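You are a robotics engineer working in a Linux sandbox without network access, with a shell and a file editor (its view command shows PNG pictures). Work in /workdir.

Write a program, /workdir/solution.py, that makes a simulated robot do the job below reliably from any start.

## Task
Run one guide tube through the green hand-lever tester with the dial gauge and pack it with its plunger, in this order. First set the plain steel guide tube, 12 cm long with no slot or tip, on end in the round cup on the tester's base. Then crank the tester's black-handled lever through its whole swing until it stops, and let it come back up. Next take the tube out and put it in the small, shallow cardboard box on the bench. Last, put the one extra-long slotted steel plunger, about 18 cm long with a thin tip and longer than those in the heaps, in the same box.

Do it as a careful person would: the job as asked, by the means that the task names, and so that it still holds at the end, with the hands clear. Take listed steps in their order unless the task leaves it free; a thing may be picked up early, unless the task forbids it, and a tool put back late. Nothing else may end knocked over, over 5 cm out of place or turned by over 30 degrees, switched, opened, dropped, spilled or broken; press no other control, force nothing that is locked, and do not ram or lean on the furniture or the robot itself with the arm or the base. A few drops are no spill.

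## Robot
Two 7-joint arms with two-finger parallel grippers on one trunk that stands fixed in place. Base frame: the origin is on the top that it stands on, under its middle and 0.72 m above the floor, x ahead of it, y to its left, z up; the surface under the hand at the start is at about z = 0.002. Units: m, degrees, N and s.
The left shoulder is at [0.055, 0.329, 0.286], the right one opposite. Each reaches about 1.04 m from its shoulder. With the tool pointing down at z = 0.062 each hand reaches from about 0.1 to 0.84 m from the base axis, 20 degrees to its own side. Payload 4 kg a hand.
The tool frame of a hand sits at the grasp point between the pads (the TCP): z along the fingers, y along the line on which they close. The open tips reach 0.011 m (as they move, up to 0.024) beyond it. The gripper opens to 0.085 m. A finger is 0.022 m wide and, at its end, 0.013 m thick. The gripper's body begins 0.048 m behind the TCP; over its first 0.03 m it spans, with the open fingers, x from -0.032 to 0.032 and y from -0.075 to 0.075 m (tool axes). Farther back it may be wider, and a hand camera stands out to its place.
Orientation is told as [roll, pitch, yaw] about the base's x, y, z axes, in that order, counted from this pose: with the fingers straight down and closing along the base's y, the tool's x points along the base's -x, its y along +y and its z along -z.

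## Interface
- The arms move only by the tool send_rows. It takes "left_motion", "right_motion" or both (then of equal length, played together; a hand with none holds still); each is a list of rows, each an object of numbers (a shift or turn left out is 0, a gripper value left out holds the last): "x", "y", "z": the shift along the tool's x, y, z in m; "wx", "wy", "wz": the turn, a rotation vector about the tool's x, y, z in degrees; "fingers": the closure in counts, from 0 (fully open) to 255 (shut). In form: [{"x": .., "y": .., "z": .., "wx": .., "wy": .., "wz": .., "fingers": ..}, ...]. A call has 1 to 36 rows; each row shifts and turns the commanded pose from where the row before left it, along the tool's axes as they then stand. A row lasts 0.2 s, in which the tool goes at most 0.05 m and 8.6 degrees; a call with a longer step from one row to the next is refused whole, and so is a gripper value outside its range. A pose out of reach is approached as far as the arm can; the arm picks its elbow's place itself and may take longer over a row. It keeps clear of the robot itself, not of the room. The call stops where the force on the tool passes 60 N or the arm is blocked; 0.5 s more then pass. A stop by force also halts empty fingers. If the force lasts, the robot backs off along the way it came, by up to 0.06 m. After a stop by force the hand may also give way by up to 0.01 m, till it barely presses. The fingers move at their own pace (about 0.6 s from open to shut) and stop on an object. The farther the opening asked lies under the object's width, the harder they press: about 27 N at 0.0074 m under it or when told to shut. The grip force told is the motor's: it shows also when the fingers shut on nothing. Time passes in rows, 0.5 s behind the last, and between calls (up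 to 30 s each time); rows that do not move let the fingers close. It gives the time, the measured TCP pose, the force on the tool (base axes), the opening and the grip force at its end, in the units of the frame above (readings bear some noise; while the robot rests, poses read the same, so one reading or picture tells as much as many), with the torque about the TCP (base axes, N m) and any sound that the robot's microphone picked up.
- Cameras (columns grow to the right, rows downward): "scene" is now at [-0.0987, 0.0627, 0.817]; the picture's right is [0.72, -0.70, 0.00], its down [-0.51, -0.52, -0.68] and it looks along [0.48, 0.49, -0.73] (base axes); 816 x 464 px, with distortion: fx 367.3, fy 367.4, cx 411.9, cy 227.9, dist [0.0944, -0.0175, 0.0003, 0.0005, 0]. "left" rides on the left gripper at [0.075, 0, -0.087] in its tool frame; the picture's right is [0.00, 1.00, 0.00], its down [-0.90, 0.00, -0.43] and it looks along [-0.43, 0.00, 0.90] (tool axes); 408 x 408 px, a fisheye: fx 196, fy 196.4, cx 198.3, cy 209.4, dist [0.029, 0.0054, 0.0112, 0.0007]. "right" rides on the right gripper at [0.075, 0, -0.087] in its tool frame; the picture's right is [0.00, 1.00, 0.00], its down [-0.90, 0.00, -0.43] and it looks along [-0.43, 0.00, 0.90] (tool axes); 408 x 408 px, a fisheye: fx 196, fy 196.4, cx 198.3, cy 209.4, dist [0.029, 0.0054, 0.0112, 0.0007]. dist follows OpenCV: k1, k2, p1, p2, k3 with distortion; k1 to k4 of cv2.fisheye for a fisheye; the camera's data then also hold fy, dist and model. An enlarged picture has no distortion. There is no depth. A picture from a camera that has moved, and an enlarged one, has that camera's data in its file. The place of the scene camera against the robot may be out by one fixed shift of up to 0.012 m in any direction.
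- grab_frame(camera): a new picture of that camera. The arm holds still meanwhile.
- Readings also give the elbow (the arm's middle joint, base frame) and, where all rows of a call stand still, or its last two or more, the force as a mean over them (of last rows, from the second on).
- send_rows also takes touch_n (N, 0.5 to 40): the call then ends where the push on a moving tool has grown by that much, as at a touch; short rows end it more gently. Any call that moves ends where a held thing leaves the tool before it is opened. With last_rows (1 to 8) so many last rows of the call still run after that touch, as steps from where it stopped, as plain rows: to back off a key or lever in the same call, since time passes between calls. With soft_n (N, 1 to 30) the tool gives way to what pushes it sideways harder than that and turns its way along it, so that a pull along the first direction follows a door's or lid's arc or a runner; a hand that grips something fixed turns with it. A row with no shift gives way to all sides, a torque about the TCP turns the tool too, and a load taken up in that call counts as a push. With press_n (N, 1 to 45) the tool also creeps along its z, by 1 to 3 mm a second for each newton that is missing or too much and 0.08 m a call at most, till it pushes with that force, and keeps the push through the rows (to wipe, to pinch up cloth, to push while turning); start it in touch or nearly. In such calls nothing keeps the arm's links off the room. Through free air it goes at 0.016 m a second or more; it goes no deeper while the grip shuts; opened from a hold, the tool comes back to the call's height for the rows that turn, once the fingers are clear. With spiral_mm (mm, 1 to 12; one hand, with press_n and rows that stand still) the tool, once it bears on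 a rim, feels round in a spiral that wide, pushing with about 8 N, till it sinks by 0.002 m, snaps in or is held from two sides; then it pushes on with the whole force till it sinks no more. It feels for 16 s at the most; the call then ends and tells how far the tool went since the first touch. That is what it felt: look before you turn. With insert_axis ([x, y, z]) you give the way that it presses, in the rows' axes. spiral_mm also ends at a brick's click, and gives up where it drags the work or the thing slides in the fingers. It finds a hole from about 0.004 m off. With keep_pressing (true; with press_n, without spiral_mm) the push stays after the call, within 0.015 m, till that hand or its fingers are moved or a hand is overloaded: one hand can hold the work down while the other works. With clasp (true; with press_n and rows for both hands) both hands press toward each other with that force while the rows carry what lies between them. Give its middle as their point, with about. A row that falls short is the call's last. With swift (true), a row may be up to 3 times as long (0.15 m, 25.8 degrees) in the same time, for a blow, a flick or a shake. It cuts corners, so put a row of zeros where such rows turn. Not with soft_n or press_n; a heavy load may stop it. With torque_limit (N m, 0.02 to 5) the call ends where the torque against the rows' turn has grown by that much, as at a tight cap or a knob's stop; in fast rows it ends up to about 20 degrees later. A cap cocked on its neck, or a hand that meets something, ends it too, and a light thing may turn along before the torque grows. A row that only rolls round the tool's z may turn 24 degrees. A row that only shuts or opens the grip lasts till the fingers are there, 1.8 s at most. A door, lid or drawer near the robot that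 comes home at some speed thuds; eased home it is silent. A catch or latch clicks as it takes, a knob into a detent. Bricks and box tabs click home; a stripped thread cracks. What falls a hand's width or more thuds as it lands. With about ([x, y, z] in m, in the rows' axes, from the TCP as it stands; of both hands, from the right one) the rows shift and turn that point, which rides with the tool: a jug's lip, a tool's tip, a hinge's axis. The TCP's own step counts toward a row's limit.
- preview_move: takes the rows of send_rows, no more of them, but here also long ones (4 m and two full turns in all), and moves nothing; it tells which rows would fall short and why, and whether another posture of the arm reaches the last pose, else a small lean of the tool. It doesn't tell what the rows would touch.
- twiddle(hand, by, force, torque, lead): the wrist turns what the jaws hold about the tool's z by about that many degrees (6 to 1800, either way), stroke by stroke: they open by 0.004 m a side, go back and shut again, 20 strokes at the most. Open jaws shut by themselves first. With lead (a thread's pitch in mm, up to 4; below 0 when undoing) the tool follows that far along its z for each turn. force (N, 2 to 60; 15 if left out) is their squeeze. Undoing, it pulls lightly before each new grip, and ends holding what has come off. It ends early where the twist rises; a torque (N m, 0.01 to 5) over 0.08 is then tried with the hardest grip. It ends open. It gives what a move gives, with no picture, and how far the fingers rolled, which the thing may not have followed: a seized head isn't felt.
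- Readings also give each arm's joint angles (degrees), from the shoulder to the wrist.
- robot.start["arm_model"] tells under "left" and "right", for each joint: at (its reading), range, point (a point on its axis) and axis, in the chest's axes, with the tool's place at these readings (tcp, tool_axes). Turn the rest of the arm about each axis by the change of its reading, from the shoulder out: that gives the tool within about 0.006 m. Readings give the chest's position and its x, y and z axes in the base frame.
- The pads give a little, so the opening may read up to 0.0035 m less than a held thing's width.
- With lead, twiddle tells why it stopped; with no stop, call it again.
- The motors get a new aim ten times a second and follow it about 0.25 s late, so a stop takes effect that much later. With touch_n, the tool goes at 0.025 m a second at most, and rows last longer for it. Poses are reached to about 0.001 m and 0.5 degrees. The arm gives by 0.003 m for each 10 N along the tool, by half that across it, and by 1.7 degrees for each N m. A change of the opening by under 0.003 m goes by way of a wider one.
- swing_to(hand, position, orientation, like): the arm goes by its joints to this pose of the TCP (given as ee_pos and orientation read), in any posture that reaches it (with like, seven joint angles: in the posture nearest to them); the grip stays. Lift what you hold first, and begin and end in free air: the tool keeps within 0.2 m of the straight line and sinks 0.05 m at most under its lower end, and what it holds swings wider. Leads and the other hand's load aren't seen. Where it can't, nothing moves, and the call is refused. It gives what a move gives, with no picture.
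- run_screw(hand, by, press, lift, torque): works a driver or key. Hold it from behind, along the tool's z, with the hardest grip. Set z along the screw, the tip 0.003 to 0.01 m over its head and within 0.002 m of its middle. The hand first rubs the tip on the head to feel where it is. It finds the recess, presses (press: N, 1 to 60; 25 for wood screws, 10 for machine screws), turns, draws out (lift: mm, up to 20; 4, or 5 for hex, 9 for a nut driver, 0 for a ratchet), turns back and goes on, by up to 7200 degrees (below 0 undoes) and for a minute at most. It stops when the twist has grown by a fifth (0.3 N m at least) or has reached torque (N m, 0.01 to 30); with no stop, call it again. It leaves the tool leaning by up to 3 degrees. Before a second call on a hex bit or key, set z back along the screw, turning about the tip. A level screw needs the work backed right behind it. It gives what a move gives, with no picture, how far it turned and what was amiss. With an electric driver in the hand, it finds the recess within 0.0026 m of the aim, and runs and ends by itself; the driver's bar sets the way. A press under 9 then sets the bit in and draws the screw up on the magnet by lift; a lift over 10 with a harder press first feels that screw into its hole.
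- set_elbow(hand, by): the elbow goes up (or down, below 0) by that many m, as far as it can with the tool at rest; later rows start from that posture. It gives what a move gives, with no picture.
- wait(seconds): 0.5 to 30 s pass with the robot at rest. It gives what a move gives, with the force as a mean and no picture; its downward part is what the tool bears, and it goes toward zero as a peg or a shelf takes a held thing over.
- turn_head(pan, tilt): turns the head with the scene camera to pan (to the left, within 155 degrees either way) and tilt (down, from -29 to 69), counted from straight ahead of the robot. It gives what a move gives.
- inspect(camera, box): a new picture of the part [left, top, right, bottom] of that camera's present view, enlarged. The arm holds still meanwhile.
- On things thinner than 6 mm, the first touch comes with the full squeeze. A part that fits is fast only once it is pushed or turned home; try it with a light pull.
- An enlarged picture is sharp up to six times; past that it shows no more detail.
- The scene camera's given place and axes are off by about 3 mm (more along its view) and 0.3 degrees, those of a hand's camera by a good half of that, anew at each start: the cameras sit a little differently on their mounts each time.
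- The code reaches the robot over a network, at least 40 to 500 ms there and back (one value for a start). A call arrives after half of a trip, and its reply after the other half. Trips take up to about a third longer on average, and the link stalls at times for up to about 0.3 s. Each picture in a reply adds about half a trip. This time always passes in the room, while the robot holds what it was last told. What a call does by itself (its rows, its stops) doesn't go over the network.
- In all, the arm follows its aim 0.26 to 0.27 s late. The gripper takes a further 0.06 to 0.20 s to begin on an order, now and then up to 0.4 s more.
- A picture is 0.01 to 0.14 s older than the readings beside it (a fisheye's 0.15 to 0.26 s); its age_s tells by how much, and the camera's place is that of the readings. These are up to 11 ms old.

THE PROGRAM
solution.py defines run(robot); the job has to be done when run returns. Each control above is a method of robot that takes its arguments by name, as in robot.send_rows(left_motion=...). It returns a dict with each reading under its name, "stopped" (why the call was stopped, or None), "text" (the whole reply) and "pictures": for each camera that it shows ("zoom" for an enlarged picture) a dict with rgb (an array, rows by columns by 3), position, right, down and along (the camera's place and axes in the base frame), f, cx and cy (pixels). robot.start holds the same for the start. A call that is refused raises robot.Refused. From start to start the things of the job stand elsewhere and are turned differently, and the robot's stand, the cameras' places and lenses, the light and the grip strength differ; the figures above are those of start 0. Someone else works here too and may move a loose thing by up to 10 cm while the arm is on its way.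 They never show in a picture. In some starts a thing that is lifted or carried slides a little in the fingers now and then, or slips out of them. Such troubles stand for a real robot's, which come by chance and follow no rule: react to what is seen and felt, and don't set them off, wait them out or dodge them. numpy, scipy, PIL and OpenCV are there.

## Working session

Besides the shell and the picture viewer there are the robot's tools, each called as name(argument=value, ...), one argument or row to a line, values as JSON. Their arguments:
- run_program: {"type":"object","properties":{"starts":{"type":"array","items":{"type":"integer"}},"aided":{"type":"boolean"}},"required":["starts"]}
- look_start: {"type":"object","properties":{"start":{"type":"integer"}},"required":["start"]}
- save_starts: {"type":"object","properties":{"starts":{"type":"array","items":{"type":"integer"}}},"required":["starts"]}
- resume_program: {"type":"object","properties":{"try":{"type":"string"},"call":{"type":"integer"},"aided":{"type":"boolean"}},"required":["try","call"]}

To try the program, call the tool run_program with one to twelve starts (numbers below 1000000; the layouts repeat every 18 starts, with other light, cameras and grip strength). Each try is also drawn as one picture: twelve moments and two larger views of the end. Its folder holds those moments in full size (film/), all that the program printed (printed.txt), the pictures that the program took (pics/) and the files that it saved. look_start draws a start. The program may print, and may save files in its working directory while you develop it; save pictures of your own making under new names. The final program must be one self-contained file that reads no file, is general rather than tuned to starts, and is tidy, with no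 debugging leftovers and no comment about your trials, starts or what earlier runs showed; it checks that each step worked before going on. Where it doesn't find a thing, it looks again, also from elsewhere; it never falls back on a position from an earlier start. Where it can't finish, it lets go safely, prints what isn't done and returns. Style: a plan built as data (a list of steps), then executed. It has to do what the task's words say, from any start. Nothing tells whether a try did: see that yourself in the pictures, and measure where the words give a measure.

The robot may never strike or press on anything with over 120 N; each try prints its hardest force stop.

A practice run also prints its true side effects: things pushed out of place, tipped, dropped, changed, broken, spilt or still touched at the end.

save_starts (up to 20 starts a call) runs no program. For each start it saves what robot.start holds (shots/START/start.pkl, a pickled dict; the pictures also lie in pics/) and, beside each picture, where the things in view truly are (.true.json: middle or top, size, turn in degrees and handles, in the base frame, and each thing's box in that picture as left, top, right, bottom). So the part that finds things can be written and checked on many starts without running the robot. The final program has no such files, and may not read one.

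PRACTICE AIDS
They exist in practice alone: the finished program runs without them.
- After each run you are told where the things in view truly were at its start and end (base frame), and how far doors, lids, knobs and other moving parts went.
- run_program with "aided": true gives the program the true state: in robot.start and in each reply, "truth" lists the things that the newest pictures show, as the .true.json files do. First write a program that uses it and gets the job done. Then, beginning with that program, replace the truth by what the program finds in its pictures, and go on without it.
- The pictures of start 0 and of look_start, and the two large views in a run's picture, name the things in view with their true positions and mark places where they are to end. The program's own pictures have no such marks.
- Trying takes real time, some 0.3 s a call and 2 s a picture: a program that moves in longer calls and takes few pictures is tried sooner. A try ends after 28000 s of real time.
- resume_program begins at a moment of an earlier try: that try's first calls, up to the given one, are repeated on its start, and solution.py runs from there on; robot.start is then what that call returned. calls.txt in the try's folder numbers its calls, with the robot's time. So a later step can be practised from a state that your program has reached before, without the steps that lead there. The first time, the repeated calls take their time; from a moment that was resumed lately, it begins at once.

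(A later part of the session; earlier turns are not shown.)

```bash
cd /workdir && ls && wc -l src/*.py && cat build.sh && ls runs 2>/dev/null | tail -20
```

```text
build.sh
cam.py
dev.py
edit.py
explore_base.py
fake.py
inj.py
kin.py
lg.sh
old
pics
runs
s1.py
s2.py
s3.py
s4.py
s5.py
shots
slide.py
sm.py
solution.py
src
start0
t1.py
t10.py
t11.py
t12.py
t13.py
t14.py
t15.py
t16.py
t17.py
t18.py
t2.py
t3.py
t4.py
t5.py
t6.py
t7.py
t8.py
t9.py
tbl.py
  214 src/a_kin.py
   39 src/b_things.py
   92 src/b_view.py
  224 src/c_find.py
  202 src/d_plan.py
   92 src/e_hand.py
  446 src/f_job.py
   81 src/z_dev.py
   40 src/z_fault.py
   67 src/z_log.py
   37 src/z_tilt.py
 1534 total
#!/bin/bash
cd /workdir; cat src/a_kin.py src/b_things.py src/b_view.py src/c_find.py src/d_plan.py src/e_hand.py src/f_job.py > solution.py
for f in "$@"; do cat src/$f.py >> solution.py; done
016_start203
016_start204
016_start205
016_start206
016_start207
016_start208
016_start209
016_start210
016_start211
017_start36
017_start37
017_start39
017_start40
017_start44
017_start45
018_start26
018_start27
018_start39
018_start41
018_start47
```

```bash
cd /workdir && cat src/a_kin.py src/b_things.py src/b_view.py
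```

```text
from collections import namedtuple
from functools import partial
from itertools import islice, product

import cv2
import numpy as np
from scipy.spatial.transform import Rotation

UP = np.array([0.0, 0.0, 1.0])
FINGERS_DOWN = np.diag([-1.0, 1.0, -1.0])


def unit(v):
    v = np.asarray(v, float)
    return v / np.linalg.norm(v, axis=-1, keepdims=True)


def turn(axis, degrees):
    return Rotation.from_rotvec(np.radians(degrees) * np.asarray(axis, float)).as_matrix()


def heading(degrees):
    return np.array([np.cos(np.radians(degrees)), np.sin(np.radians(degrees)), 0.0])


def bearing_of(T):
    return np.degrees(np.arctan2(T[1, 0], T[0, 0]))


def wrap(degrees):
    return (degrees + 180) % 360 - 180


def frame(origin, axes=None):
    T = np.eye(4)
    T[:3, 3] = origin
    if axes is not None:
        T[:3, :3] = axes
    return T


def carry_points(T, points):
    points = np.asarray(points, float)
    moved = points @ np.swapaxes(T[..., :3, :3], -1, -2)
    return moved + (T[..., :3, 3] if T.ndim == 2 else T[..., None, :3, 3])


def shifted(T, by):
    return frame(T[:3, 3] + by, T[:3, :3])


def tool_axes(roll, pitch, yaw):
    return Rotation.from_euler("xyz", [roll, pitch, yaw], degrees=True).as_matrix() @ FINGERS_DOWN


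def level_frames(places):
    """Frames from rows of x, y, z, bearing, pitch: x along the bearing and raised by the pitch, y level, z below."""
    places = np.asarray(places, float)
    bearing, pitch = np.radians(places[..., 3]), np.radians(places[..., 4:5])
    ahead = np.stack([np.cos(bearing), np.sin(bearing), 0 * bearing], -1)
    T = np.zeros(places.shape[:-1] + (4, 4))
    T[..., :3, 0] = np.cos(pitch) * ahead + np.sin(pitch) * UP
    T[..., :3, 1] = np.cross(ahead, UP)
    T[..., :3, 2] = np.sin(pitch) * ahead - np.cos(pitch) * UP
    T[..., :3, 3], T[..., 3, 3] = places[..., :3], 1
    return T


def place_of(T):
    """The inverse of level_frames."""
    ahead = unit(np.cross(UP, T[:3, 1]))
    return np.r_[T[:3, 3], np.degrees([np.arctan2(ahead[1], ahead[0]), np.arctan2(T[2, 0], T[:3, 0] @ ahead)])]


def between(a, b, count):
    """count poses on the straight way from a (left out) to b."""
    share = np.arange(1, count + 1)[:, None] / count
    twist = Rotation.from_matrix(a[:3, :3].T @ b[:3, :3]).as_rotvec()
    poses = np.tile(np.eye(4), (count, 1, 1))
    poses[:, :3, :3] = a[:3, :3] @ Rotation.from_rotvec(share * twist).as_matrix()
    poses[:, :3, 3] = a[:3, 3] + share * (b[:3, 3] - a[:3, 3])
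    return poses


def gap(a, b):
    """Distance (m) and angle (degrees) between two poses."""
    angle = Rotation.from_matrix(a[:3, :3].T @ b[:3, :3]).magnitude()
    return np.linalg.norm(a[:3, 3] - b[:3, 3]), np.degrees(angle)


def subdivide(start, corners, step, step_degrees):
    poses = []
    for corner in corners:
        far, angle = gap(start, corner)
        poses.extend(between(start, corner, int(max(1, np.ceil(far / step), np.ceil(angle / step_degrees)))))
        start = corner
    return np.array(poses)


class Arm:
    def __init__(self, start, hand):
        model = start["arm_model"][hand]
        chest = frame(start["chest position"], np.array(start["chest axes"]).T)
        self.zero = np.radians(model["at"])
        self.limits = np.radians(model["range"])
        self.points = carry_points(chest, model["point"])
        self.axes = unit(np.array(model["axis"]) @ chest[:3, :3].T)
        self.cross = np.array([np.cross(np.eye(3), axis) for axis in self.axes])
        self.tool = chest @ frame(model["tcp"], Rotation.from_matrix(np.array(model["tool_axes"]).T).as_matrix())
        tool, points, _ = self.forward(np.zeros((1, 7)))
        self.straight = tool[0, :3, :3]
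        self.foot = points[0, 0] * [1, 1, 0]
        self.shoulder = self.foot + UP * points[0, 1, 2]
        self.upper, self.fore, self.wrist = np.diff([*points[0, [1, 3, 5], 2], tool[0, 2, 3]])

    def forward(self, q):
        n = len(q)
        R, t = np.tile(np.eye(3), (n, 1, 1)), np.zeros((n, 3))
        points, axes = np.empty((n, 7, 3)), np.empty((n, 7, 3))
        angle = (q - self.zero)[:, :, None, None]
        turns = np.eye(3) + np.sin(angle) * self.cross + (1 - np.cos(angle)) * (self.cross @ self.cross)
        for j in range(7):
            points[:, j], axes[:, j] = R @ self.points[j] + t, R @ self.axes[j]
            R = R @ turns[:, j]
            t = points[:, j] - R @ self.points[j]
        tool = np.tile(np.eye(4), (n, 1, 1))
        tool[:, :3, :3], tool[:, :3, 3] = R @ self.tool[:3, :3], R @ self.tool[:3, 3] + t
        return tool, points, axes

    def settle(self, q, goals, rounds):
        for _ in range(rounds):
            tool, points, axes = self.forward(q)
            miss = np.c_[goals[:, :3, 3] - tool[:, :3, 3],
                         0.5 * np.cross(tool[:, :3, :3], goals[:, :3, :3], axis=1).sum(2)]
            J = np.concatenate([np.cross(axes, tool[:, None, :3, 3] - points), axes], 2)
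            step = (J @ np.linalg.solve(J.transpose(0, 2, 1) @ J + 1e-4 * np.eye(6), miss[..., None]))[..., 0]
            q = q + step / np.maximum(1, np.abs(step).max(1, keepdims=True) / 0.3)
        return q, np.linalg.norm(miss, axis=1) < 0.004

    def track(self, q, paths):
        ways, followed = [], np.ones(len(q), bool)
        for k in range(paths.shape[1]):
            q, there = self.settle(q, paths[:, k], 3)
            ways.append(q)
            followed &= there
        return np.stack(ways, 1), followed

    def margin(self, q):
        """Degrees left to the nearest joint limit; the elbow's count more, as the tool's pose fixes its angle."""
        return np.degrees(np.minimum(q - self.limits[:, 0], self.limits[:, 1] - q) * [1, 1, 1, 3, 1, 1, 1]).min(-1)

    def postures(self, poses, swings=range(-75, 76, 15)):
        """Joint angles that reach the poses, for several swings of the elbow and both wrist flips."""
        index = np.repeat(np.arange(len(poses)), len(swings))
        swing = np.radians(np.tile(swings, len(poses)))[:, None]
        goal = np.array(poses)[index]
        line = goal[:, :3, 3] - self.wrist * goal[:, :3, 2] - self.shoulder
        far = np.linalg.norm(line, axis=1)
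        line = unit(line)
        side = unit(np.cross(UP, line))
        side = np.cos(swing) * side + np.sin(swing) * np.cross(line, side)
        bend = np.arccos(np.clip((far**2 - self.upper**2 - self.fore**2) / (2 * self.upper * self.fore), -1, 1))
        lift = np.arctan2(self.fore * np.sin(bend), self.upper + self.fore * np.cos(bend))[:, None]
        along = np.cos(lift) * line + np.sin(lift) * np.cross(line, side)
        upper = np.stack([np.cross(side, along), side, along], 2)
        fore = upper @ Rotation.from_rotvec(bend[:, None] * [0, 1, 0]).as_matrix()
        shoulder, other = zyz(upper)
        shoulder = np.where(np.abs(shoulder[:, 2:]) <= np.abs(other[:, 2:]), shoulder, other) * [-1, 1, 1]
        wrists = zyz(fore.transpose(0, 2, 1) @ goal[:, :3, :3] @ self.straight.T)
        q = np.vstack([np.c_[shoulder, bend, wrist] for wrist in wrists])
        index = np.tile(index, 2)
        q, there = self.settle(q, np.array(poses)[index], 6)
        good = there & (self.margin(q) > 2)
        return q[good], index[good]


def zyz(R):
    """Both sets of z-y-z angles of rotation matrices."""
    tilt = np.arccos(np.clip(R[:, 2, 2], -1, 1))
    return [np.c_[np.arctan2(s * R[:, 1, 2], s * R[:, 0, 2]), s * tilt, np.arctan2(s * R[:, 2, 1], -s * R[:, 2, 0])]
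            for s in (1, -1)]


def block(place, low, high, rounding=0.0):
    low, high = np.array(low, float), np.array(high, float)
    return place @ frame((low + high) / 2), (high - low) / 2 - rounding, rounding


def distance_to(blocks, points):
    nearest = np.full(points.shape[:-1], 1.0)
    for place, half, rounding in blocks:
        out = np.abs((points - place[:3, 3]) @ place[:3, :3]) - half
        d = np.linalg.norm(np.maximum(out, 0), axis=-1) + np.minimum(out.max(-1), 0) - rounding
        nearest = np.minimum(nearest, d)
    return nearest


def tip_reach(opening):
    return 0.011 + 0.0133 * np.sqrt(max(0.0, 1 - (opening / 0.086) ** 2)) ** 1.6


def hand_spheres(opening):
    """Rows of x, y, z, radius in the tool frame that cover the wrist, the camera and the gripper."""
    half, tip = opening / 2, tip_reach(opening)
    spheres = [(0, 0, z, 0.042) for z in (-0.12, -0.15, -0.18, -0.21, -0.245, -0.28)]
    spheres += [(0.08, 0, -0.094, 0.022), (0.055, 0, -0.108, 0.012), (-0.038, 0, -0.096, 0.024)]
    spheres += [(0.06, y, -0.147, 0.021) for y in (-0.03, 0, 0.03)]
    for side in (-1, 1):
        spheres += [(x, side * (half + 0.007), tip - z, 0.0075) for x in (-0.005, 0.005) for z in (0.007, 0.019, 0.031)]
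        spheres += [(0, side * (half + y), tip - 0.052, 0.012) for y in (0.009, 0.021)]
        spheres += [(x, side * (half / 2 + 0.012), tip / 2 - 0.058, 0.013) for x in (-0.009, 0.009)]
        spheres += [(0, side * 0.066, z, 0.013) for z in (-0.046, -0.066, -0.086)]
        spheres += [(0, side * 0.016, -0.078, 0.032)]
    return np.array(spheres)


# A rod is a row of cylinders (from, to, radius) along its x; it is gripped at x = balance.
Rod = namedtuple("Rod", "name parts balance")
TUBE = Rod("guide tube", ((-0.059, 0.059, 0.007),), -0.008)
TUBE_ABOVE_RIM = Rod("guide tube", ((-0.059, -0.045, 0.007), (-0.045, 0.02, 0.007)), 0.0)
PLUNGER = Rod("long plunger", ((-0.0925, 0.0225, 0.01), (0.0225, 0.0925, 0.0035)), -0.028)

# Cuboids are a low and a high corner in the thing's own frame, which lies on the bench.
BOX = (-0.0935, -0.0585, 0.0), (0.0935, 0.0585, 0.048)
BOX_FLOOR = 0.004
BOX_WALLS = [((x * 0.093 - 0.001, -0.0585, 0), (x * 0.093 + 0.001, 0.0585, 0.048)) for x in (-1, 1)]
BOX_WALLS += [((-0.0935, y * 0.058 - 0.001, 0), (0.0935, y * 0.058 + 0.001, 0.048)) for y in (-1, 1)]
STRIP = (-0.128, -0.026, 0.0), (0.128, 0.026, 0.012)
STRIP_PARTS = [STRIP, ((-0.1, -0.022, 0), (0.1, 0.022, 0.051)), ((-0.042, -0.018, 0), (0.042, 0.018, 0.102))]

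# The tester's frame lies under the cup, with x pointing away from the column.
PLATE = (-0.13, -0.066, 0.0), (0.059, 0.066, 0.022)
TESTER_PARTS = [((-0.13, -0.066, -0.05), (0.059, 0.066, 0.015)), ((-0.12, -0.027, 0), (-0.068, 0.027, 0.37)),
                ((-0.12, -0.04, 0.287), (0.042, 0.055, 0.373)), ((-0.015, -0.015, 0.224), (0.015, 0.015, 0.44)),
                ((-0.02, -0.02, 0), (0.02, 0.02, 0.064))]
CUP_FLOOR, CUP_RIM, CUP_INNER, CUP_OUTER = 0.039, 0.062, 0.0143, 0.0194
CUP_LEAN = 36.0
LEVER_PIVOT, LEVER_REST, LEVER_SWING = (-0.045, 0.042, 0.329), -5.6, 80.0
HANDLE = Rod("lever handle", ((0.122, 0.216, 0.012),), 0.18)


def diameter(rod):
    return 2 * rod.parts[0][2]


def rod_spheres(rod):
    return np.array([(x, 0, 0, radius) for first, last, radius in rod.parts
                     for x in np.linspace(first + radius, last - radius, 7)])


def lever_frame(tester, angle):
    """The frame at the pivot with x along the lever, cranked by the angle."""
    return tester @ frame(LEVER_PIVOT, turn((0, 1, 0), LEVER_REST + angle - 90))


def ramp(values, low, high):
    return np.clip((values - low) / (high - low), 0, 1)


def log_colour(rgb):
    """Blueness, greenness and lightness of each pixel."""
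    r, g, b = np.moveaxis(np.log(rgb.astype(np.float32) + 8), -1, 0)
    return np.dstack([b - r, g - (r + b) / 2, (r + g + b) / 3])


class View:
    """A picture of the hand camera: its geometry, and its colours counted from those of the bench's wood."""

    def __init__(self, picture, tool, opening, wood=None):
        self.tool = tool
        self.eye = np.array(picture["position"], float)
        self.axes = np.array([picture["right"], picture["down"], picture["along"]], float)
        self.focal = np.array([picture["f"], picture.get("fy", picture["f"])])
        self.middle = np.array([picture["cx"], picture["cy"]]) - 0.5
        self.fisheye = picture["dist"] if picture.get("model") == "fisheye" else None
        self.colour = log_colour(picture["rgb"])
        self.open = self.unhidden(opening)
        if wood is None:
            ahead = Chart(tool[:3, 3], 0.15, 0.005, 0.0)
            wood = np.median(self.sample(self.colour, ahead.points), (0, 1))
        self.wood = wood
        self.colour -= wood
        blue, green, light = np.moveaxis(cv2.GaussianBlur(self.colour, (0, 0), 0.7), -1, 0)
        self.blue, self.light = blue, light
        self.steel = ramp(blue, 0.05, 0.45) * ramp(green, 0.08, 0.03) * ramp(light, -1.6, -1.0)
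        self.paint = ramp(blue, 0.15, 0.35) * ramp(green, 0.01, 0.07)
        self.card = ramp(blue, -0.08, -0.3) * ramp(green, 0.1, 0.05)
        self.dark = ramp(light, -0.2, -0.6) * ramp(blue, -0.2, -0.05) * ramp(green, 0.0, -0.04)
        self.bare = (np.abs(blue) < 0.15) & (np.abs(green) < 0.05) & (light > -0.55)

    def project(self, points):
        x, y, z = np.moveaxis((points - self.eye) @ self.axes.T, -1, 0)
        if self.fisheye is None:
            scale = 1 / np.maximum(z, 1e-3)
        else:
            off = np.hypot(x, y) + 1e-9
            angle = np.arctan2(off, z)
            scale = angle * np.polyval([*self.fisheye[::-1], 1], angle * angle) / off
        return np.stack([x * scale, y * scale], -1) * self.focal + self.middle

    def sample(self, image, points):
        return pick(image, self.project(points))

    def cover(self, points):
        """1 inside the convex outline of the points, 0 elsewhere."""
        mask = np.zeros(self.colour.shape[:2], np.float32)
        pixels = np.clip(self.project(points).reshape(-1, 2), -9999, 9999)
        return cv2.fillConvexPoly(mask, cv2.convexHull(pixels.round().astype(np.int32)), 1)

    def unhidden(self, opening):
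        """1 where the picture shows the room, 0 on the hand itself and outside the lens's circle."""
        mask = np.zeros(self.colour.shape[:2], np.float32)
        if self.fisheye is None:
            mask[3:-3, 3:-3] = 1
        else:
            cv2.circle(mask, tuple(self.middle.astype(int)), int(1.08 * self.focal[0]), 1, -1)
        spheres = hand_spheres(opening)
        spheres = spheres[spheres[:, 0] < 0.04]
        circle = np.linspace(0, 2 * np.pi, 16, endpoint=False)[:, None]
        for centre, radius in zip(carry_points(self.tool, spheres[:, :3]), spheres[:, 3]):
            sight = unit(centre - self.eye)
            if sight @ self.axes[2] > 0.3:
                side = unit(np.cross(sight, self.axes[1]))
                rim = centre + 1.15 * radius * (np.cos(circle) * side + np.sin(circle) * np.cross(sight, side))
                mask *= 1 - self.cover(rim)
        return mask


def pick(image, pixels):
    """The image's values at pixel places of any shape; 0 outside it."""
    flat = pixels.reshape(-1, 2).astype(np.float32)
    padded = np.zeros((-(-len(flat) // 1024) * 1024, 2), np.float32)
    padded[:len(flat)] = flat
    values = cv2.remap(image.astype(np.float32, copy=False), padded.reshape(-1, 1024, 2), None, cv2.INTER_LINEAR)
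    return values.reshape(len(padded), -1)[:len(flat)].reshape(pixels.shape[:-1] + image.shape[2:])


class Chart:
    """A square grid of level points around a middle: rows go along y, columns along x."""

    def __init__(self, middle, reach, step, height):
        ticks = step * np.arange(-round(reach / step), round(reach / step) + 1)
        x, y = np.meshgrid(middle[0] + ticks, middle[1] + ticks)
        self.points, self.step = np.dstack([x, y, np.full_like(x, height)]), step
        self.far = np.hypot(x - middle[0], y - middle[1])
```

```bash
cd /workdir && cat src/c_find.py src/d_plan.py
```

```text
def outside(x, y, low, high):
    """How far points lie outside a rectangle; below 0 inside it."""
    return np.max([low[0] - x, x - high[0], low[1] - y, y - high[1]], 0)


def contrast(inside, around, strictness=1.0):
    return (inside / inside.sum() - strictness * around / around.sum()).astype(np.float32)


def search(view, feature, chart, pattern, reach, turns, doubt=0.0):
    """The level frame in the chart at which the weakest part of a pattern answers best, and that answer."""
    seen = view.sample(feature * view.open, chart.points)
    grid = Chart((0, 0), reach, chart.step, 0.0).points
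    best, place = -np.inf, None
    for degrees in turns:
        x, y, _ = np.moveaxis(grid @ turn(UP, degrees), -1, 0)
        answer = np.min([cv2.filter2D(seen, -1, part, borderType=cv2.BORDER_CONSTANT) for part in pattern(x, y)], 0)
        answer = answer - doubt
        at = np.unravel_index(answer.argmax(), answer.shape)
        if answer[at] > best:
            best, place = answer[at], frame(chart.points[at] * [1, 1, 0], turn(UP, degrees))
    return place, best


def fit(view, feature, outline, guess, spread, blurs, either_way=False):
    """Moves a thing from a guessed frame until its outline lies on the picture's edges.

    spread gives the doubt along and about the thing's axes (m, degrees). Returns the frame and, for each piece
    of the outline, how much the feature drops across it."""
    random = np.random.default_rng(0)
    spread = np.array(spread, float)
    layers = feature.reshape(*feature.shape[:2], -1)

    def frames(changes):
        T = np.tile(np.eye(4), (len(changes), 1, 1))
        T[:, :3, 3] = (changes * spread)[:, :3]
        T[:, :3, :3] = Rotation.from_rotvec((changes * spread)[:, 3:], degrees=True).as_matrix()
        return guess @ T

    def drops(changes):
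        T = frames(changes)
        pixels = view.project(carry_points(T, points.reshape(-1, 3)))
        slope = pick(across, pixels) * normals[:, :1] + pick(down, pixels) * normals[:, 1:]
        drop = -slope.reshape(len(T), *points.shape[:2], -1).mean(2)
        return np.linalg.norm(drop, axis=-1) if either_way else drop[..., 0]

    mean, scatter = np.zeros(6), np.eye(6)
    for blur in blurs:
        smooth = cv2.GaussianBlur(layers, (0, 0), blur).reshape(layers.shape)
        weight = 2.5 * blur * cv2.erode(view.open, np.ones((int(2 * blur) + 1,) * 2))[..., None]
        down, across = (slope * weight for slope in np.gradient(smooth, axis=(0, 1)))
        place = frames(mean[None])[0]
        points, outward = outline(carry_points(np.linalg.inv(place), view.eye))
        ends = view.project(carry_points(place, np.stack([points, points + 1e-3 * outward]).reshape(2, -1, 3)))
        normals = unit(ends[1] - ends[0])
        scatter = scatter + 0.02 * np.eye(6)
        for _ in range(8):
            changes = random.multivariate_normal(mean, scatter, 200)
            merit = drops(changes).mean(1) - 0.002 * (changes**2).sum(1)
            chosen = changes[np.argsort(-merit)[:25]]
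            scatter = 0.3 * scatter + 0.7 * (chosen - mean).T @ (chosen - mean) / len(chosen)
            mean = chosen.mean(0)
    return frames(mean[None])[0], drops(mean[None])[0]


PIECE = np.linspace(-0.8, 0.8, 10)[:, None]


def cuboid_outline(low, high):
    """The four level edges of an upright cuboid that part it from the bench, as seen from an eye."""
    low, high = np.array(low), np.array(high)

    def outline(eye):
        points, outward = [], []
        for axis, sign in ((0, 1), (0, -1), (1, 1), (1, -1)):
            out, along = sign * np.eye(3)[axis], np.eye(3)[1 - axis]
            edge = (low + high) / 2 + (out + PIECE * along) * (high - low) / 2
            edge[:, 2] = low[2] if (eye - edge[0]) @ out > 0 else high[2]
            points.append(edge)
            outward.append(np.tile(out, (len(PIECE), 1)))
        return np.array(points), np.array(outward)
    return outline


def cuboid_pattern(low, high, slack):
    def pattern(x, y):
        out = outside(x, y, low, high)
        return [contrast(out < 0, (out > slack) & (out < slack + 0.015))]
    return pattern


def stretches(rod):
    """The rod's parts, cut into short cylinders."""
    for first, last, radius in rod.parts:
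        cuts = np.linspace(first, last, max(round((last - first) / 0.038), 1) + 1)
        yield from ((a, b, radius) for a, b in zip(cuts, cuts[1:]))


def rod_outline(rod):
    """Pieces of a rod's outline: its two ends first, then both sides stretch by stretch."""
    def outline(eye):
        far = np.hypot(eye[1], eye[2])
        toward = eye * [0, 1, 1] / far
        along = np.eye(3)[0]
        side = np.cross(along, toward)
        points, outward = [], []
        for sign, end, radius in ((-1, rod.parts[0][0], rod.parts[0][2]), (1, rod.parts[-1][1], rod.parts[-1][2])):
            facing = -np.sign(sign * (eye[0] - end))
            points.append(end * along + radius * (PIECE * side + facing * np.sqrt(1 - PIECE**2) * toward))
            outward.append(np.tile(sign * along, (len(PIECE), 1)))
        for (first, last, radius), sign in product(stretches(rod), (-1, 1)):
            out = radius / far * toward + sign * np.sqrt(1 - (radius / far) ** 2) * side
            points.append((first + last + PIECE * (last - first)) / 2 * along + radius * out)
            outward.append(np.tile(out, (len(PIECE), 1)))
        return np.array(points), np.array(outward)
    return outline


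def rod_pattern(rod, strictness):
    def pattern(x, y):
        outs = [outside(x, y, (first, -radius), (last, radius)) for first, last, radius in stretches(rod)]
        off = np.min(outs, 0)
        return [0.007 / min(radius, 0.007) * contrast(out < 0, (off > 0.004) & (out < 0.014), strictness)
                for out, (_, _, radius) in zip(outs, stretches(rod))]
    return pattern


def rim_outline(eye):
    """The outer and the inner edge of the cup's bright rim."""
    angle = np.linspace(0, 2 * np.pi, 40, endpoint=False).reshape(4, -1)
    out = np.dstack([np.cos(angle), np.sin(angle), 0 * angle])
    return np.vstack([CUP_OUTER * out, CUP_INNER * out]) + CUP_RIM * UP, np.vstack([out, -out])


def tester_pattern(x, y):
    out, off = outside(x, y, *PLATE), np.hypot(x, y)
    return [contrast((out < 0) & (off > 0.035), (out > 0.008) & (out < 0.025)),
            contrast((out < 0) & (off > 0.035) & (off < 0.05), off < 0.025)]


def corners_of(place, low, high):
    return carry_points(place, list(product(*zip(low, high))))


def rod_ends(rod, place):
    return carry_points(place, [(rod.parts[0][0], 0, 0), (rod.parts[-1][1], 0, 0)])


def beyond(place, cuboid, points):
    """How far points lie outside a cuboid's ground plan."""
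    x, y, _ = np.moveaxis(carry_points(np.linalg.inv(place), points), -1, 0)
    return outside(x, y, *cuboid)


def spot_tester(view, middle):
    place, answer = search(view, view.paint, Chart(middle, 0.5, 0.005, PLATE[1][2]), tester_pattern, 0.18, range(0, 360, 6))
    if answer > 0.35:
        return fit(view, view.paint, cuboid_outline(*PLATE), place, (0.006, 0.006, 0, 0, 0, 3), (3, 1.5, 1))[0]


def spot_strip(view, middle):
    place, answer = search(view, view.dark, Chart(middle, 0.45, 0.005, 0.01), cuboid_pattern(*STRIP, 0.006), 0.16, range(0, 180, 5))
    if answer > 0.35:
        return fit(view, view.dark, cuboid_outline(*STRIP), place, (0.006, 0.004, 0, 0, 0, 3), (2, 1))[0]


def spot_box(view, middle, reach, hints=()):
    """The box's frame. A half hidden box can mislead the search, so the frames in hints are tried as well."""
    chart = Chart(middle, reach + 0.14, 0.005, 0.035)
    found, answer = search(view, view.card, chart, cuboid_pattern(*BOX, 0.015), 0.16, range(0, 180, 6), chart.far > reach)
    place, drops = max((fit(view, view.card, cuboid_outline(*BOX), guess, (0.012, 0.012, 0, 0, 0, 6), (8, 4, 2, 1))
                        for guess in (found, *hints)), key=lambda fitted: fitted[1].sum())
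    if answer > 0.2 and (np.sort(drops)[1] > 0.1 or min(drops[:2].max(), drops[2:].max()) > 0.25):
        return place


def spot_rod(view, rod, middle, reach, bench, hidden=(), boxed=False):
    """The level frame of a lying rod within reach of a point; the (rod, frame) pairs in hidden are left aside."""
    steel, radius = view.steel, diameter(rod) / 2
    if bench.box is not None:
        inside = view.cover(corners_of(bench.box, (-0.092, -0.057, 0.004), (0.092, 0.057, 0.03)))
        steel = inside * ramp(view.blue, -0.15, 0.35) + (1 - inside) * steel * (not boxed)
    for other, place in hidden:
        for first, last, r in other.parts:
            steel = steel * (1 - view.cover(corners_of(place, (first - 0.003, -r - 0.001, -r / 2), (last + 0.003, r + 0.001, r / 2))))
    chart = Chart(middle, reach + 0.11, 0.003, radius)
    place, answer = search(view, steel, chart, rod_pattern(rod, 1 if boxed else 2), 0.11, range(0, 180 * len(rod.parts), 5),
                           0.7 * chart.far * (not boxed) + (chart.far > reach))
    if answer < 0.2:
        return None
    centre = place[:3, 3] + radius * UP
    centre += (view.eye - centre) * bench.support(centre) / (view.eye - centre)[2]
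    guess = level_frames([*centre, bearing_of(place), 0])
    return fit(view, steel, rod_outline(rod), guess, (0.005, 0.003, 0, 0, 0, 3), (3, 1.5, 1))[0]


def prominence(view, feature, rod, place):
    """How much more of a feature a rod shows than the ground beside it, on the rod's weakest stretch."""
    side = unit(np.cross(place[:3, 0], view.eye - place[:3, 3]))
    margins = []
    for first, last, radius in stretches(rod):
        band = carry_points(place, np.linspace(first, last, 12)[:, None] * [1, 0, 0]) + radius * PIECE[:, None] / 2 * side
        on, left, right = (np.median(view.sample(feature, band + by * radius * side)) for by in (0, -1.8, 1.8))
        margins.append(on - (left + right) / 2)
    return min(margins)


def likeness(view, feature, rod, places):
    """How much of a feature lies along a rod's axis, for each of several frames."""
    axis = np.linspace(*rod_ends(rod, np.eye(4)), 12)
    return view.sample(cv2.GaussianBlur(feature, (0, 0), 8), carry_points(places, axis)).mean(-1)


def changes(view, before, place):
    """Where a picture differs from an earlier one from the same pose, for things as far off as the place."""
    rows, columns = np.mgrid[:len(view.open), :len(view.open)]
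    rays = np.dstack([(np.dstack([columns, rows]) - view.middle) / view.focal, np.ones_like(rows)]) @ view.axes
    points = view.eye + rays * np.linalg.norm(place - view.eye)
    now, then = (cv2.GaussianBlur(colour, (0, 0), 1.0) for colour in (view.colour, before.sample(before.colour, points)))
    now -= np.median(now - then, (0, 1))
    change = now - np.clip(now, cv2.erode(then, np.ones((7, 7))), cv2.dilate(then, np.ones((7, 7))))
    return ramp(np.linalg.norm(change * np.float32([1, 2, 1]), axis=-1), 0.02, 0.12) * before.sample(before.open, points)


HOME = np.radians([0, 0, 0, 90, 0, 90, 90])
# Cuboids around the arm's foot that the hand stays out of: the other arm's side, the trunk's, and off the bench.
KEEP_OUT = [((-2, -2, -1), (2, -0.48, 2)), ((-2, -2, -1), (-0.1, -0.15, 2)), ((-2, 0.7, -1), (2, 2, 2))]


def strain(margin, least, ample):
    """0 for an ample margin, rising to 1 at the least that will do; endless below that."""
    return np.where(margin < least, np.inf, ramp(margin, ample, least) ** 2)


def hold_for(rod, tilt, backward=False, deeper=0.0):
    """The rod's frame in the tool frame, for a leaning hand whose fingertips end just short of the rod's far side."""
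    lean, radius = np.radians(tilt), diameter(rod) / 2
    rise = tip_reach(2 * radius) * np.cos(lean) + 0.011 * abs(np.sin(lean)) + 0.0015 - radius - deeper
    along = rod.balance - (-1 if backward else 1) * rise * np.tan(lean)
    return np.linalg.inv(level_frames([along, 0, rise, 180 * backward, tilt])) @ level_frames(np.zeros(5))


def lying_spot(place, lift):
    """A spot is three places of a rod, from the one where the carrying ends to the one where it rests."""
    return np.array(place) + np.array([[0, 0, lift, 0, 0], [0, 0, 0.02, 0, 0], [0, 0, 0, 0, 0]])


def cup_spot(place):
    """The tube comes in from the side, under the ram, is brought upright on the way and goes straight down."""
    return np.array(place) + np.array([[*(0.09 * heading(place[3])[:2]), 0.042, 0, 20], [0, 0, 0.042, 0, 0], [0, 0, 0, 0, 0]])


def upended(place):
    return place[4] < -45


def resample(places, count):
    """Evenly spread places along the lines through the given ones."""
    steps = np.diff(places, axis=0)
    length = np.r_[0, np.cumsum(np.linalg.norm(steps * [1, 1, 1, 0.002, 0.002], axis=1) + 1e-6)]
    return np.stack([np.interp(np.linspace(0, length[-1], count), length, column) for column in np.transpose(places)], 1)


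def crossing(start, end, via, height, long_way):
    """Places that take a rod up, over a point to the side of the straight line, and down, turning it on the way."""
    swing = wrap(end[3] - start[3])
    end = np.r_[end[:3], start[3] + swing - long_way * np.copysign(360, swing), end[4]]
    corners = np.array([start, start, (start + end) / 2, end, end])
    corners[1:4, 2] = np.maximum(corners[1:4, 2], height)
    corners[2, :2] += via
    return resample(corners, 24)


class Bench:
    """What the pictures have shown of the bench, and the room that it leaves the arm."""

    def __init__(self, arm):
        self.arm = arm
        self.tester = self.strip = self.box = None
        self.rods = {}
        self.chart = Chart(arm.foot + [0.36, 0.03, 0], 0.45, 0.005, 0.0)
        self.bare = np.zeros(self.chart.points.shape[:2], bool)

    def note_bare(self, view):
        self.bare |= view.sample(view.bare * view.open, self.chart.points) > 0.9

    def bare_around(self, points):
        """How far the wood is bare around points, not counting the rods."""
        disc = cv2.getStructuringElement(cv2.MORPH_ELLIPSE, (7, 7))
        bare = cv2.morphologyEx(self.bare.astype(np.uint8), cv2.MORPH_CLOSE, disc)
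        reach = cv2.distanceTransform(bare, cv2.DIST_L2, 3) * self.chart.step
        return pick(reach, (points[..., :2] - self.chart.points[0, 0, :2]) / self.chart.step)

    def support(self, point):
        """The height of what a rod lies on at this point."""
        if self.box is not None and beyond(self.box, BOX, point) < 0:
            return BOX_FLOOR
        return PLATE[1][2] if beyond(self.tester, PLATE, point) < 0 else 0.0

    def blocks(self, without=()):
        found = [block(frame(self.arm.foot), *part) for part in KEEP_OUT]
        for name, place, parts in (("tester", self.tester, TESTER_PARTS), ("strip", self.strip, STRIP_PARTS),
                                   ("box", self.box, BOX_WALLS)):
            if place is not None and name not in without:
                found += [block(place, *part) for part in parts]
        if self.tester is not None and HANDLE not in without:
            found.append(block(lever_frame(self.tester, 0), (0, -0.013, -0.013), (0.222, 0.013, 0.013), 0.012))
        for rod, place in self.rods.items():
            if rod not in without:
                found += [block(place, (a, -r, -r), (b, r, r), r) for a, b, r in rod.parts]
        return found

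    def room(self, frames, spheres, without=(), floor=-0.01):
        """The distance from spheres that ride on the frames to the nearest thing."""
        centres = carry_points(frames, spheres[:, :3])
        shoulder = block(frame(self.arm.foot), (-0.052, -0.052, -0.1), (0.052, 0.052, 0.345), 0.052)
        nearest = np.minimum(distance_to(self.blocks(without) + [shoulder], centres), centres[..., 2] - floor)
        return (nearest - spheres[:, 3]).min(-1)

    def arm_room(self, q, without=()):
        _, joints, _ = self.arm.forward(q.reshape(-1, 7))
        share = np.linspace(0, 1, 7)[:, None]
        points = np.concatenate([joints[:, [a]] + share * (joints[:, [b]] - joints[:, [a]]) for a, b in ((1, 3), (3, 5))], 1)
        nearest = np.minimum(distance_to(self.blocks({"strip", "box", TUBE, PLUNGER, *without}), points), points[..., 2] - 0.06)
        return nearest.min(1).reshape(q.shape[:-1]) - 0.06

    def follow(self, q, paths, least=6.0, without=()):
        """The cost of leading the tool along paths from postures, and the postures that it ends in."""
        ways, followed = self.arm.track(q, paths)
        cost = np.where(followed, strain(self.arm.margin(ways).min(1), least, 25), np.inf)
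        good = np.isfinite(cost)
        cost[good] += strain(self.arm_room(ways[good][:, ::-2], without).min(1), 0.015, 0.07)
        return cost + 0.02 * np.abs(np.diff(ways, axis=1)).sum((1, 2)), ways[:, -1]

    def best_entry(self, paths, costs, q_now, without=()):
        """Of several paths of the tool: the cost and number of the best, and the posture to begin it in."""
        usable = np.flatnonzero(np.isfinite(costs))
        q, index = self.arm.postures(paths[usable, 0]) if len(usable) else ([], [])
        if not len(q):
            return np.inf, None, None
        total = costs[usable[index]] + self.follow(q, paths[usable[index]], without=without)[0]
        total += 0.15 * np.abs(q - q_now).max(1) + 0.1 * np.abs(q - HOME)[:, [2, 4]].sum(1)
        best = total.argmin()
        return total[best], usable[index[best]], q[best]

    def carries(self, rod, hold, start, spots, vias, heights):
        """Ways to bring a held rod from a place to rest on one of the spots: (cost, spot number, rod's places)."""
        options = list(product(range(len(spots)), vias, heights, (0, 1)))
        ways = np.array([crossing(start, spots[k][0][0], via, height, long_way) for k, via, height, long_way in options])
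        index = np.array([option[0] for option in options])
        frames, grip = level_frames(ways), np.linalg.inv(hold)
        hand = hand_spheres(diameter(rod) + 0.012)
        rooms = np.minimum(self.room(frames @ grip, hand, {rod}), self.room(frames, rod_spheres(rod), {rod}, 0.0))
        ends = np.array([resample(spot, 6) for spot, _ in spots])
        ends_room = self.room(level_frames(ends) @ grip, hand, {"box", TUBE, PLUNGER}).min(1)
        cost = (strain(ends_room, 0.004, 0.03) + [extra for _, extra in spots])[index]
        cost += strain(rooms.min(1) + np.maximum(0, 0.02 - rooms[:, 0]), 0.014, 0.03)
        danger = 1 + 15 * ways[:, 1:, 2] + 5 * ramp(self.bare_around(ways[:, 1:]), 0.06, 0.02)
        cost += 0.5 * (danger * np.linalg.norm(np.diff(ways[..., :3], axis=1), axis=-1)).sum(1)
        return cost, index, np.concatenate([ways, ends[index, 1:]], 1)

    def in_cup(self, bearing, lean=0):
        """The tube's place in the cup: upright, or leaning on the rim toward (1) or away from (-1) the bearing."""
        middle = carry_points(self.tester, (CUP_FLOOR + TUBE.parts[0][1] - 0.007 * abs(lean)) * UP)
        return np.r_[middle + 0.026 * lean * heading(bearing), bearing, -90 - CUP_LEAN * lean]

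    def box_spots(self, rod, diagonals=(1, -1)):
        """The least crowded spots in the box. The plunger fits only along a diagonal; the tube goes beside that."""
        x, y, angle = (-0.032, 0.013, 33.0) if rod is TUBE else (0.001, -0.001, 28.0)
        fingers = np.array([(rod.balance, side * 0.017, 0, 0.01) for side in (-1, 1)])
        spots = []
        for side, end in product(diagonals, (1, -1)):
            middle = carry_points(self.box, (end * x, end * side * y, BOX_FLOOR + diameter(rod) / 2))
            place = np.r_[middle, bearing_of(self.box) + side * angle + 90 - 90 * end, 0]
            rest = level_frames(place)
            for_rod, for_fingers = (self.room(rest, spheres, {rod, "box"}, -1) for spheres in (rod_spheres(rod), fingers))
            spots.append((lying_spot(place, 0.1), 4 * ramp(for_rod, 0.0, -0.007) + ramp(for_fingers, 0.004, -0.012)))
        least = min(cost for _, cost in spots)
        return [(spot, cost) for spot, cost in spots if cost < least + 2]

    def free_spots(self, rod, near):
        """Spots on bare wood from which a rod is easily picked up again: the nearest two for each of eight bearings."""
        points = self.chart.points[::6, ::6].reshape(-1, 3) + diameter(rod) / 2 * UP
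        reach = np.linalg.norm(points - self.arm.foot, axis=1)
        points = points[(reach > 0.27) & (reach < 0.55) & (self.bare_around(points) > 0.05)]
        spots = []
        for by in range(-180, 180, 45) if len(points) else ():
            places = np.array([[*point, near[3] + by, 0] for point in points])
            frames = level_frames(places)
            room = np.minimum(self.room(frames, rod_spheres(rod), {rod}, -1),
                              self.bare_around(carry_points(frames, rod_spheres(rod)[:, :3])).min(1) + 0.02)
            cost = strain(room, 0.04, 0.08) + np.linalg.norm((places - near) * [3, 3, 0, 0.003, 0], axis=1)
            spots += [(lying_spot(places[k], 0.05), cost[k]) for k in np.argsort(cost)[:2] if np.isfinite(cost[k])]
        return spots

    def swing_is_clear(self, a, b, opening):
        count = int(np.degrees(np.abs(b - a).max()) / 3) + 3
        q = np.linspace(a, b, count)
        tools = self.arm.forward(q)[0]
        rooms = np.minimum(self.room(tools, hand_spheres(opening), floor=0.06), self.arm_room(q))
        gain = 0.001 * np.arange(count) - 0.003
        return (rooms >= np.minimum(0.03, np.minimum(rooms[0] + gain, rooms[-1] + gain[::-1]))).all()

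    def routes(self, start, goal, opening):
        """Lists of postures that lead an empty hand to the goal by clear swings, the shortest first."""
        if self.swing_is_clear(start, goal, opening):
            yield [goal]
        random = np.random.default_rng(0)
        vias = start + np.clip(random.uniform(-0.2, 1.2, (600, 1)), 0, 1) * (goal - start)
        vias[:, 1:4] += random.uniform(0, 1.3, (600, 1)) * (HOME - vias)[:, 1:4]
        vias += random.uniform(0, 0.5, (600, 1)) * random.normal(size=vias.shape)
        rooms = np.minimum(self.room(self.arm.forward(vias)[0], hand_spheres(opening), floor=0.06), self.arm_room(vias))
        vias = vias[(rooms > 0.05) & (self.arm.margin(vias) > 10)]
        vias = vias[np.argsort(np.abs(vias - start).max(1) + np.abs(vias - goal).max(1))]
        firsts, lasts = [], []
        for via in vias:
            first, last = self.swing_is_clear(start, via, opening), self.swing_is_clear(via, goal, opening)
            if first and last:
                yield [via, goal]
            firsts += [via] * bool(first)
            lasts += [via] * bool(last)
        for first, last in product(firsts[:20], lasts[:20]):
            if self.swing_is_clear(first, last, opening):
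                yield [first, last, goal]
```

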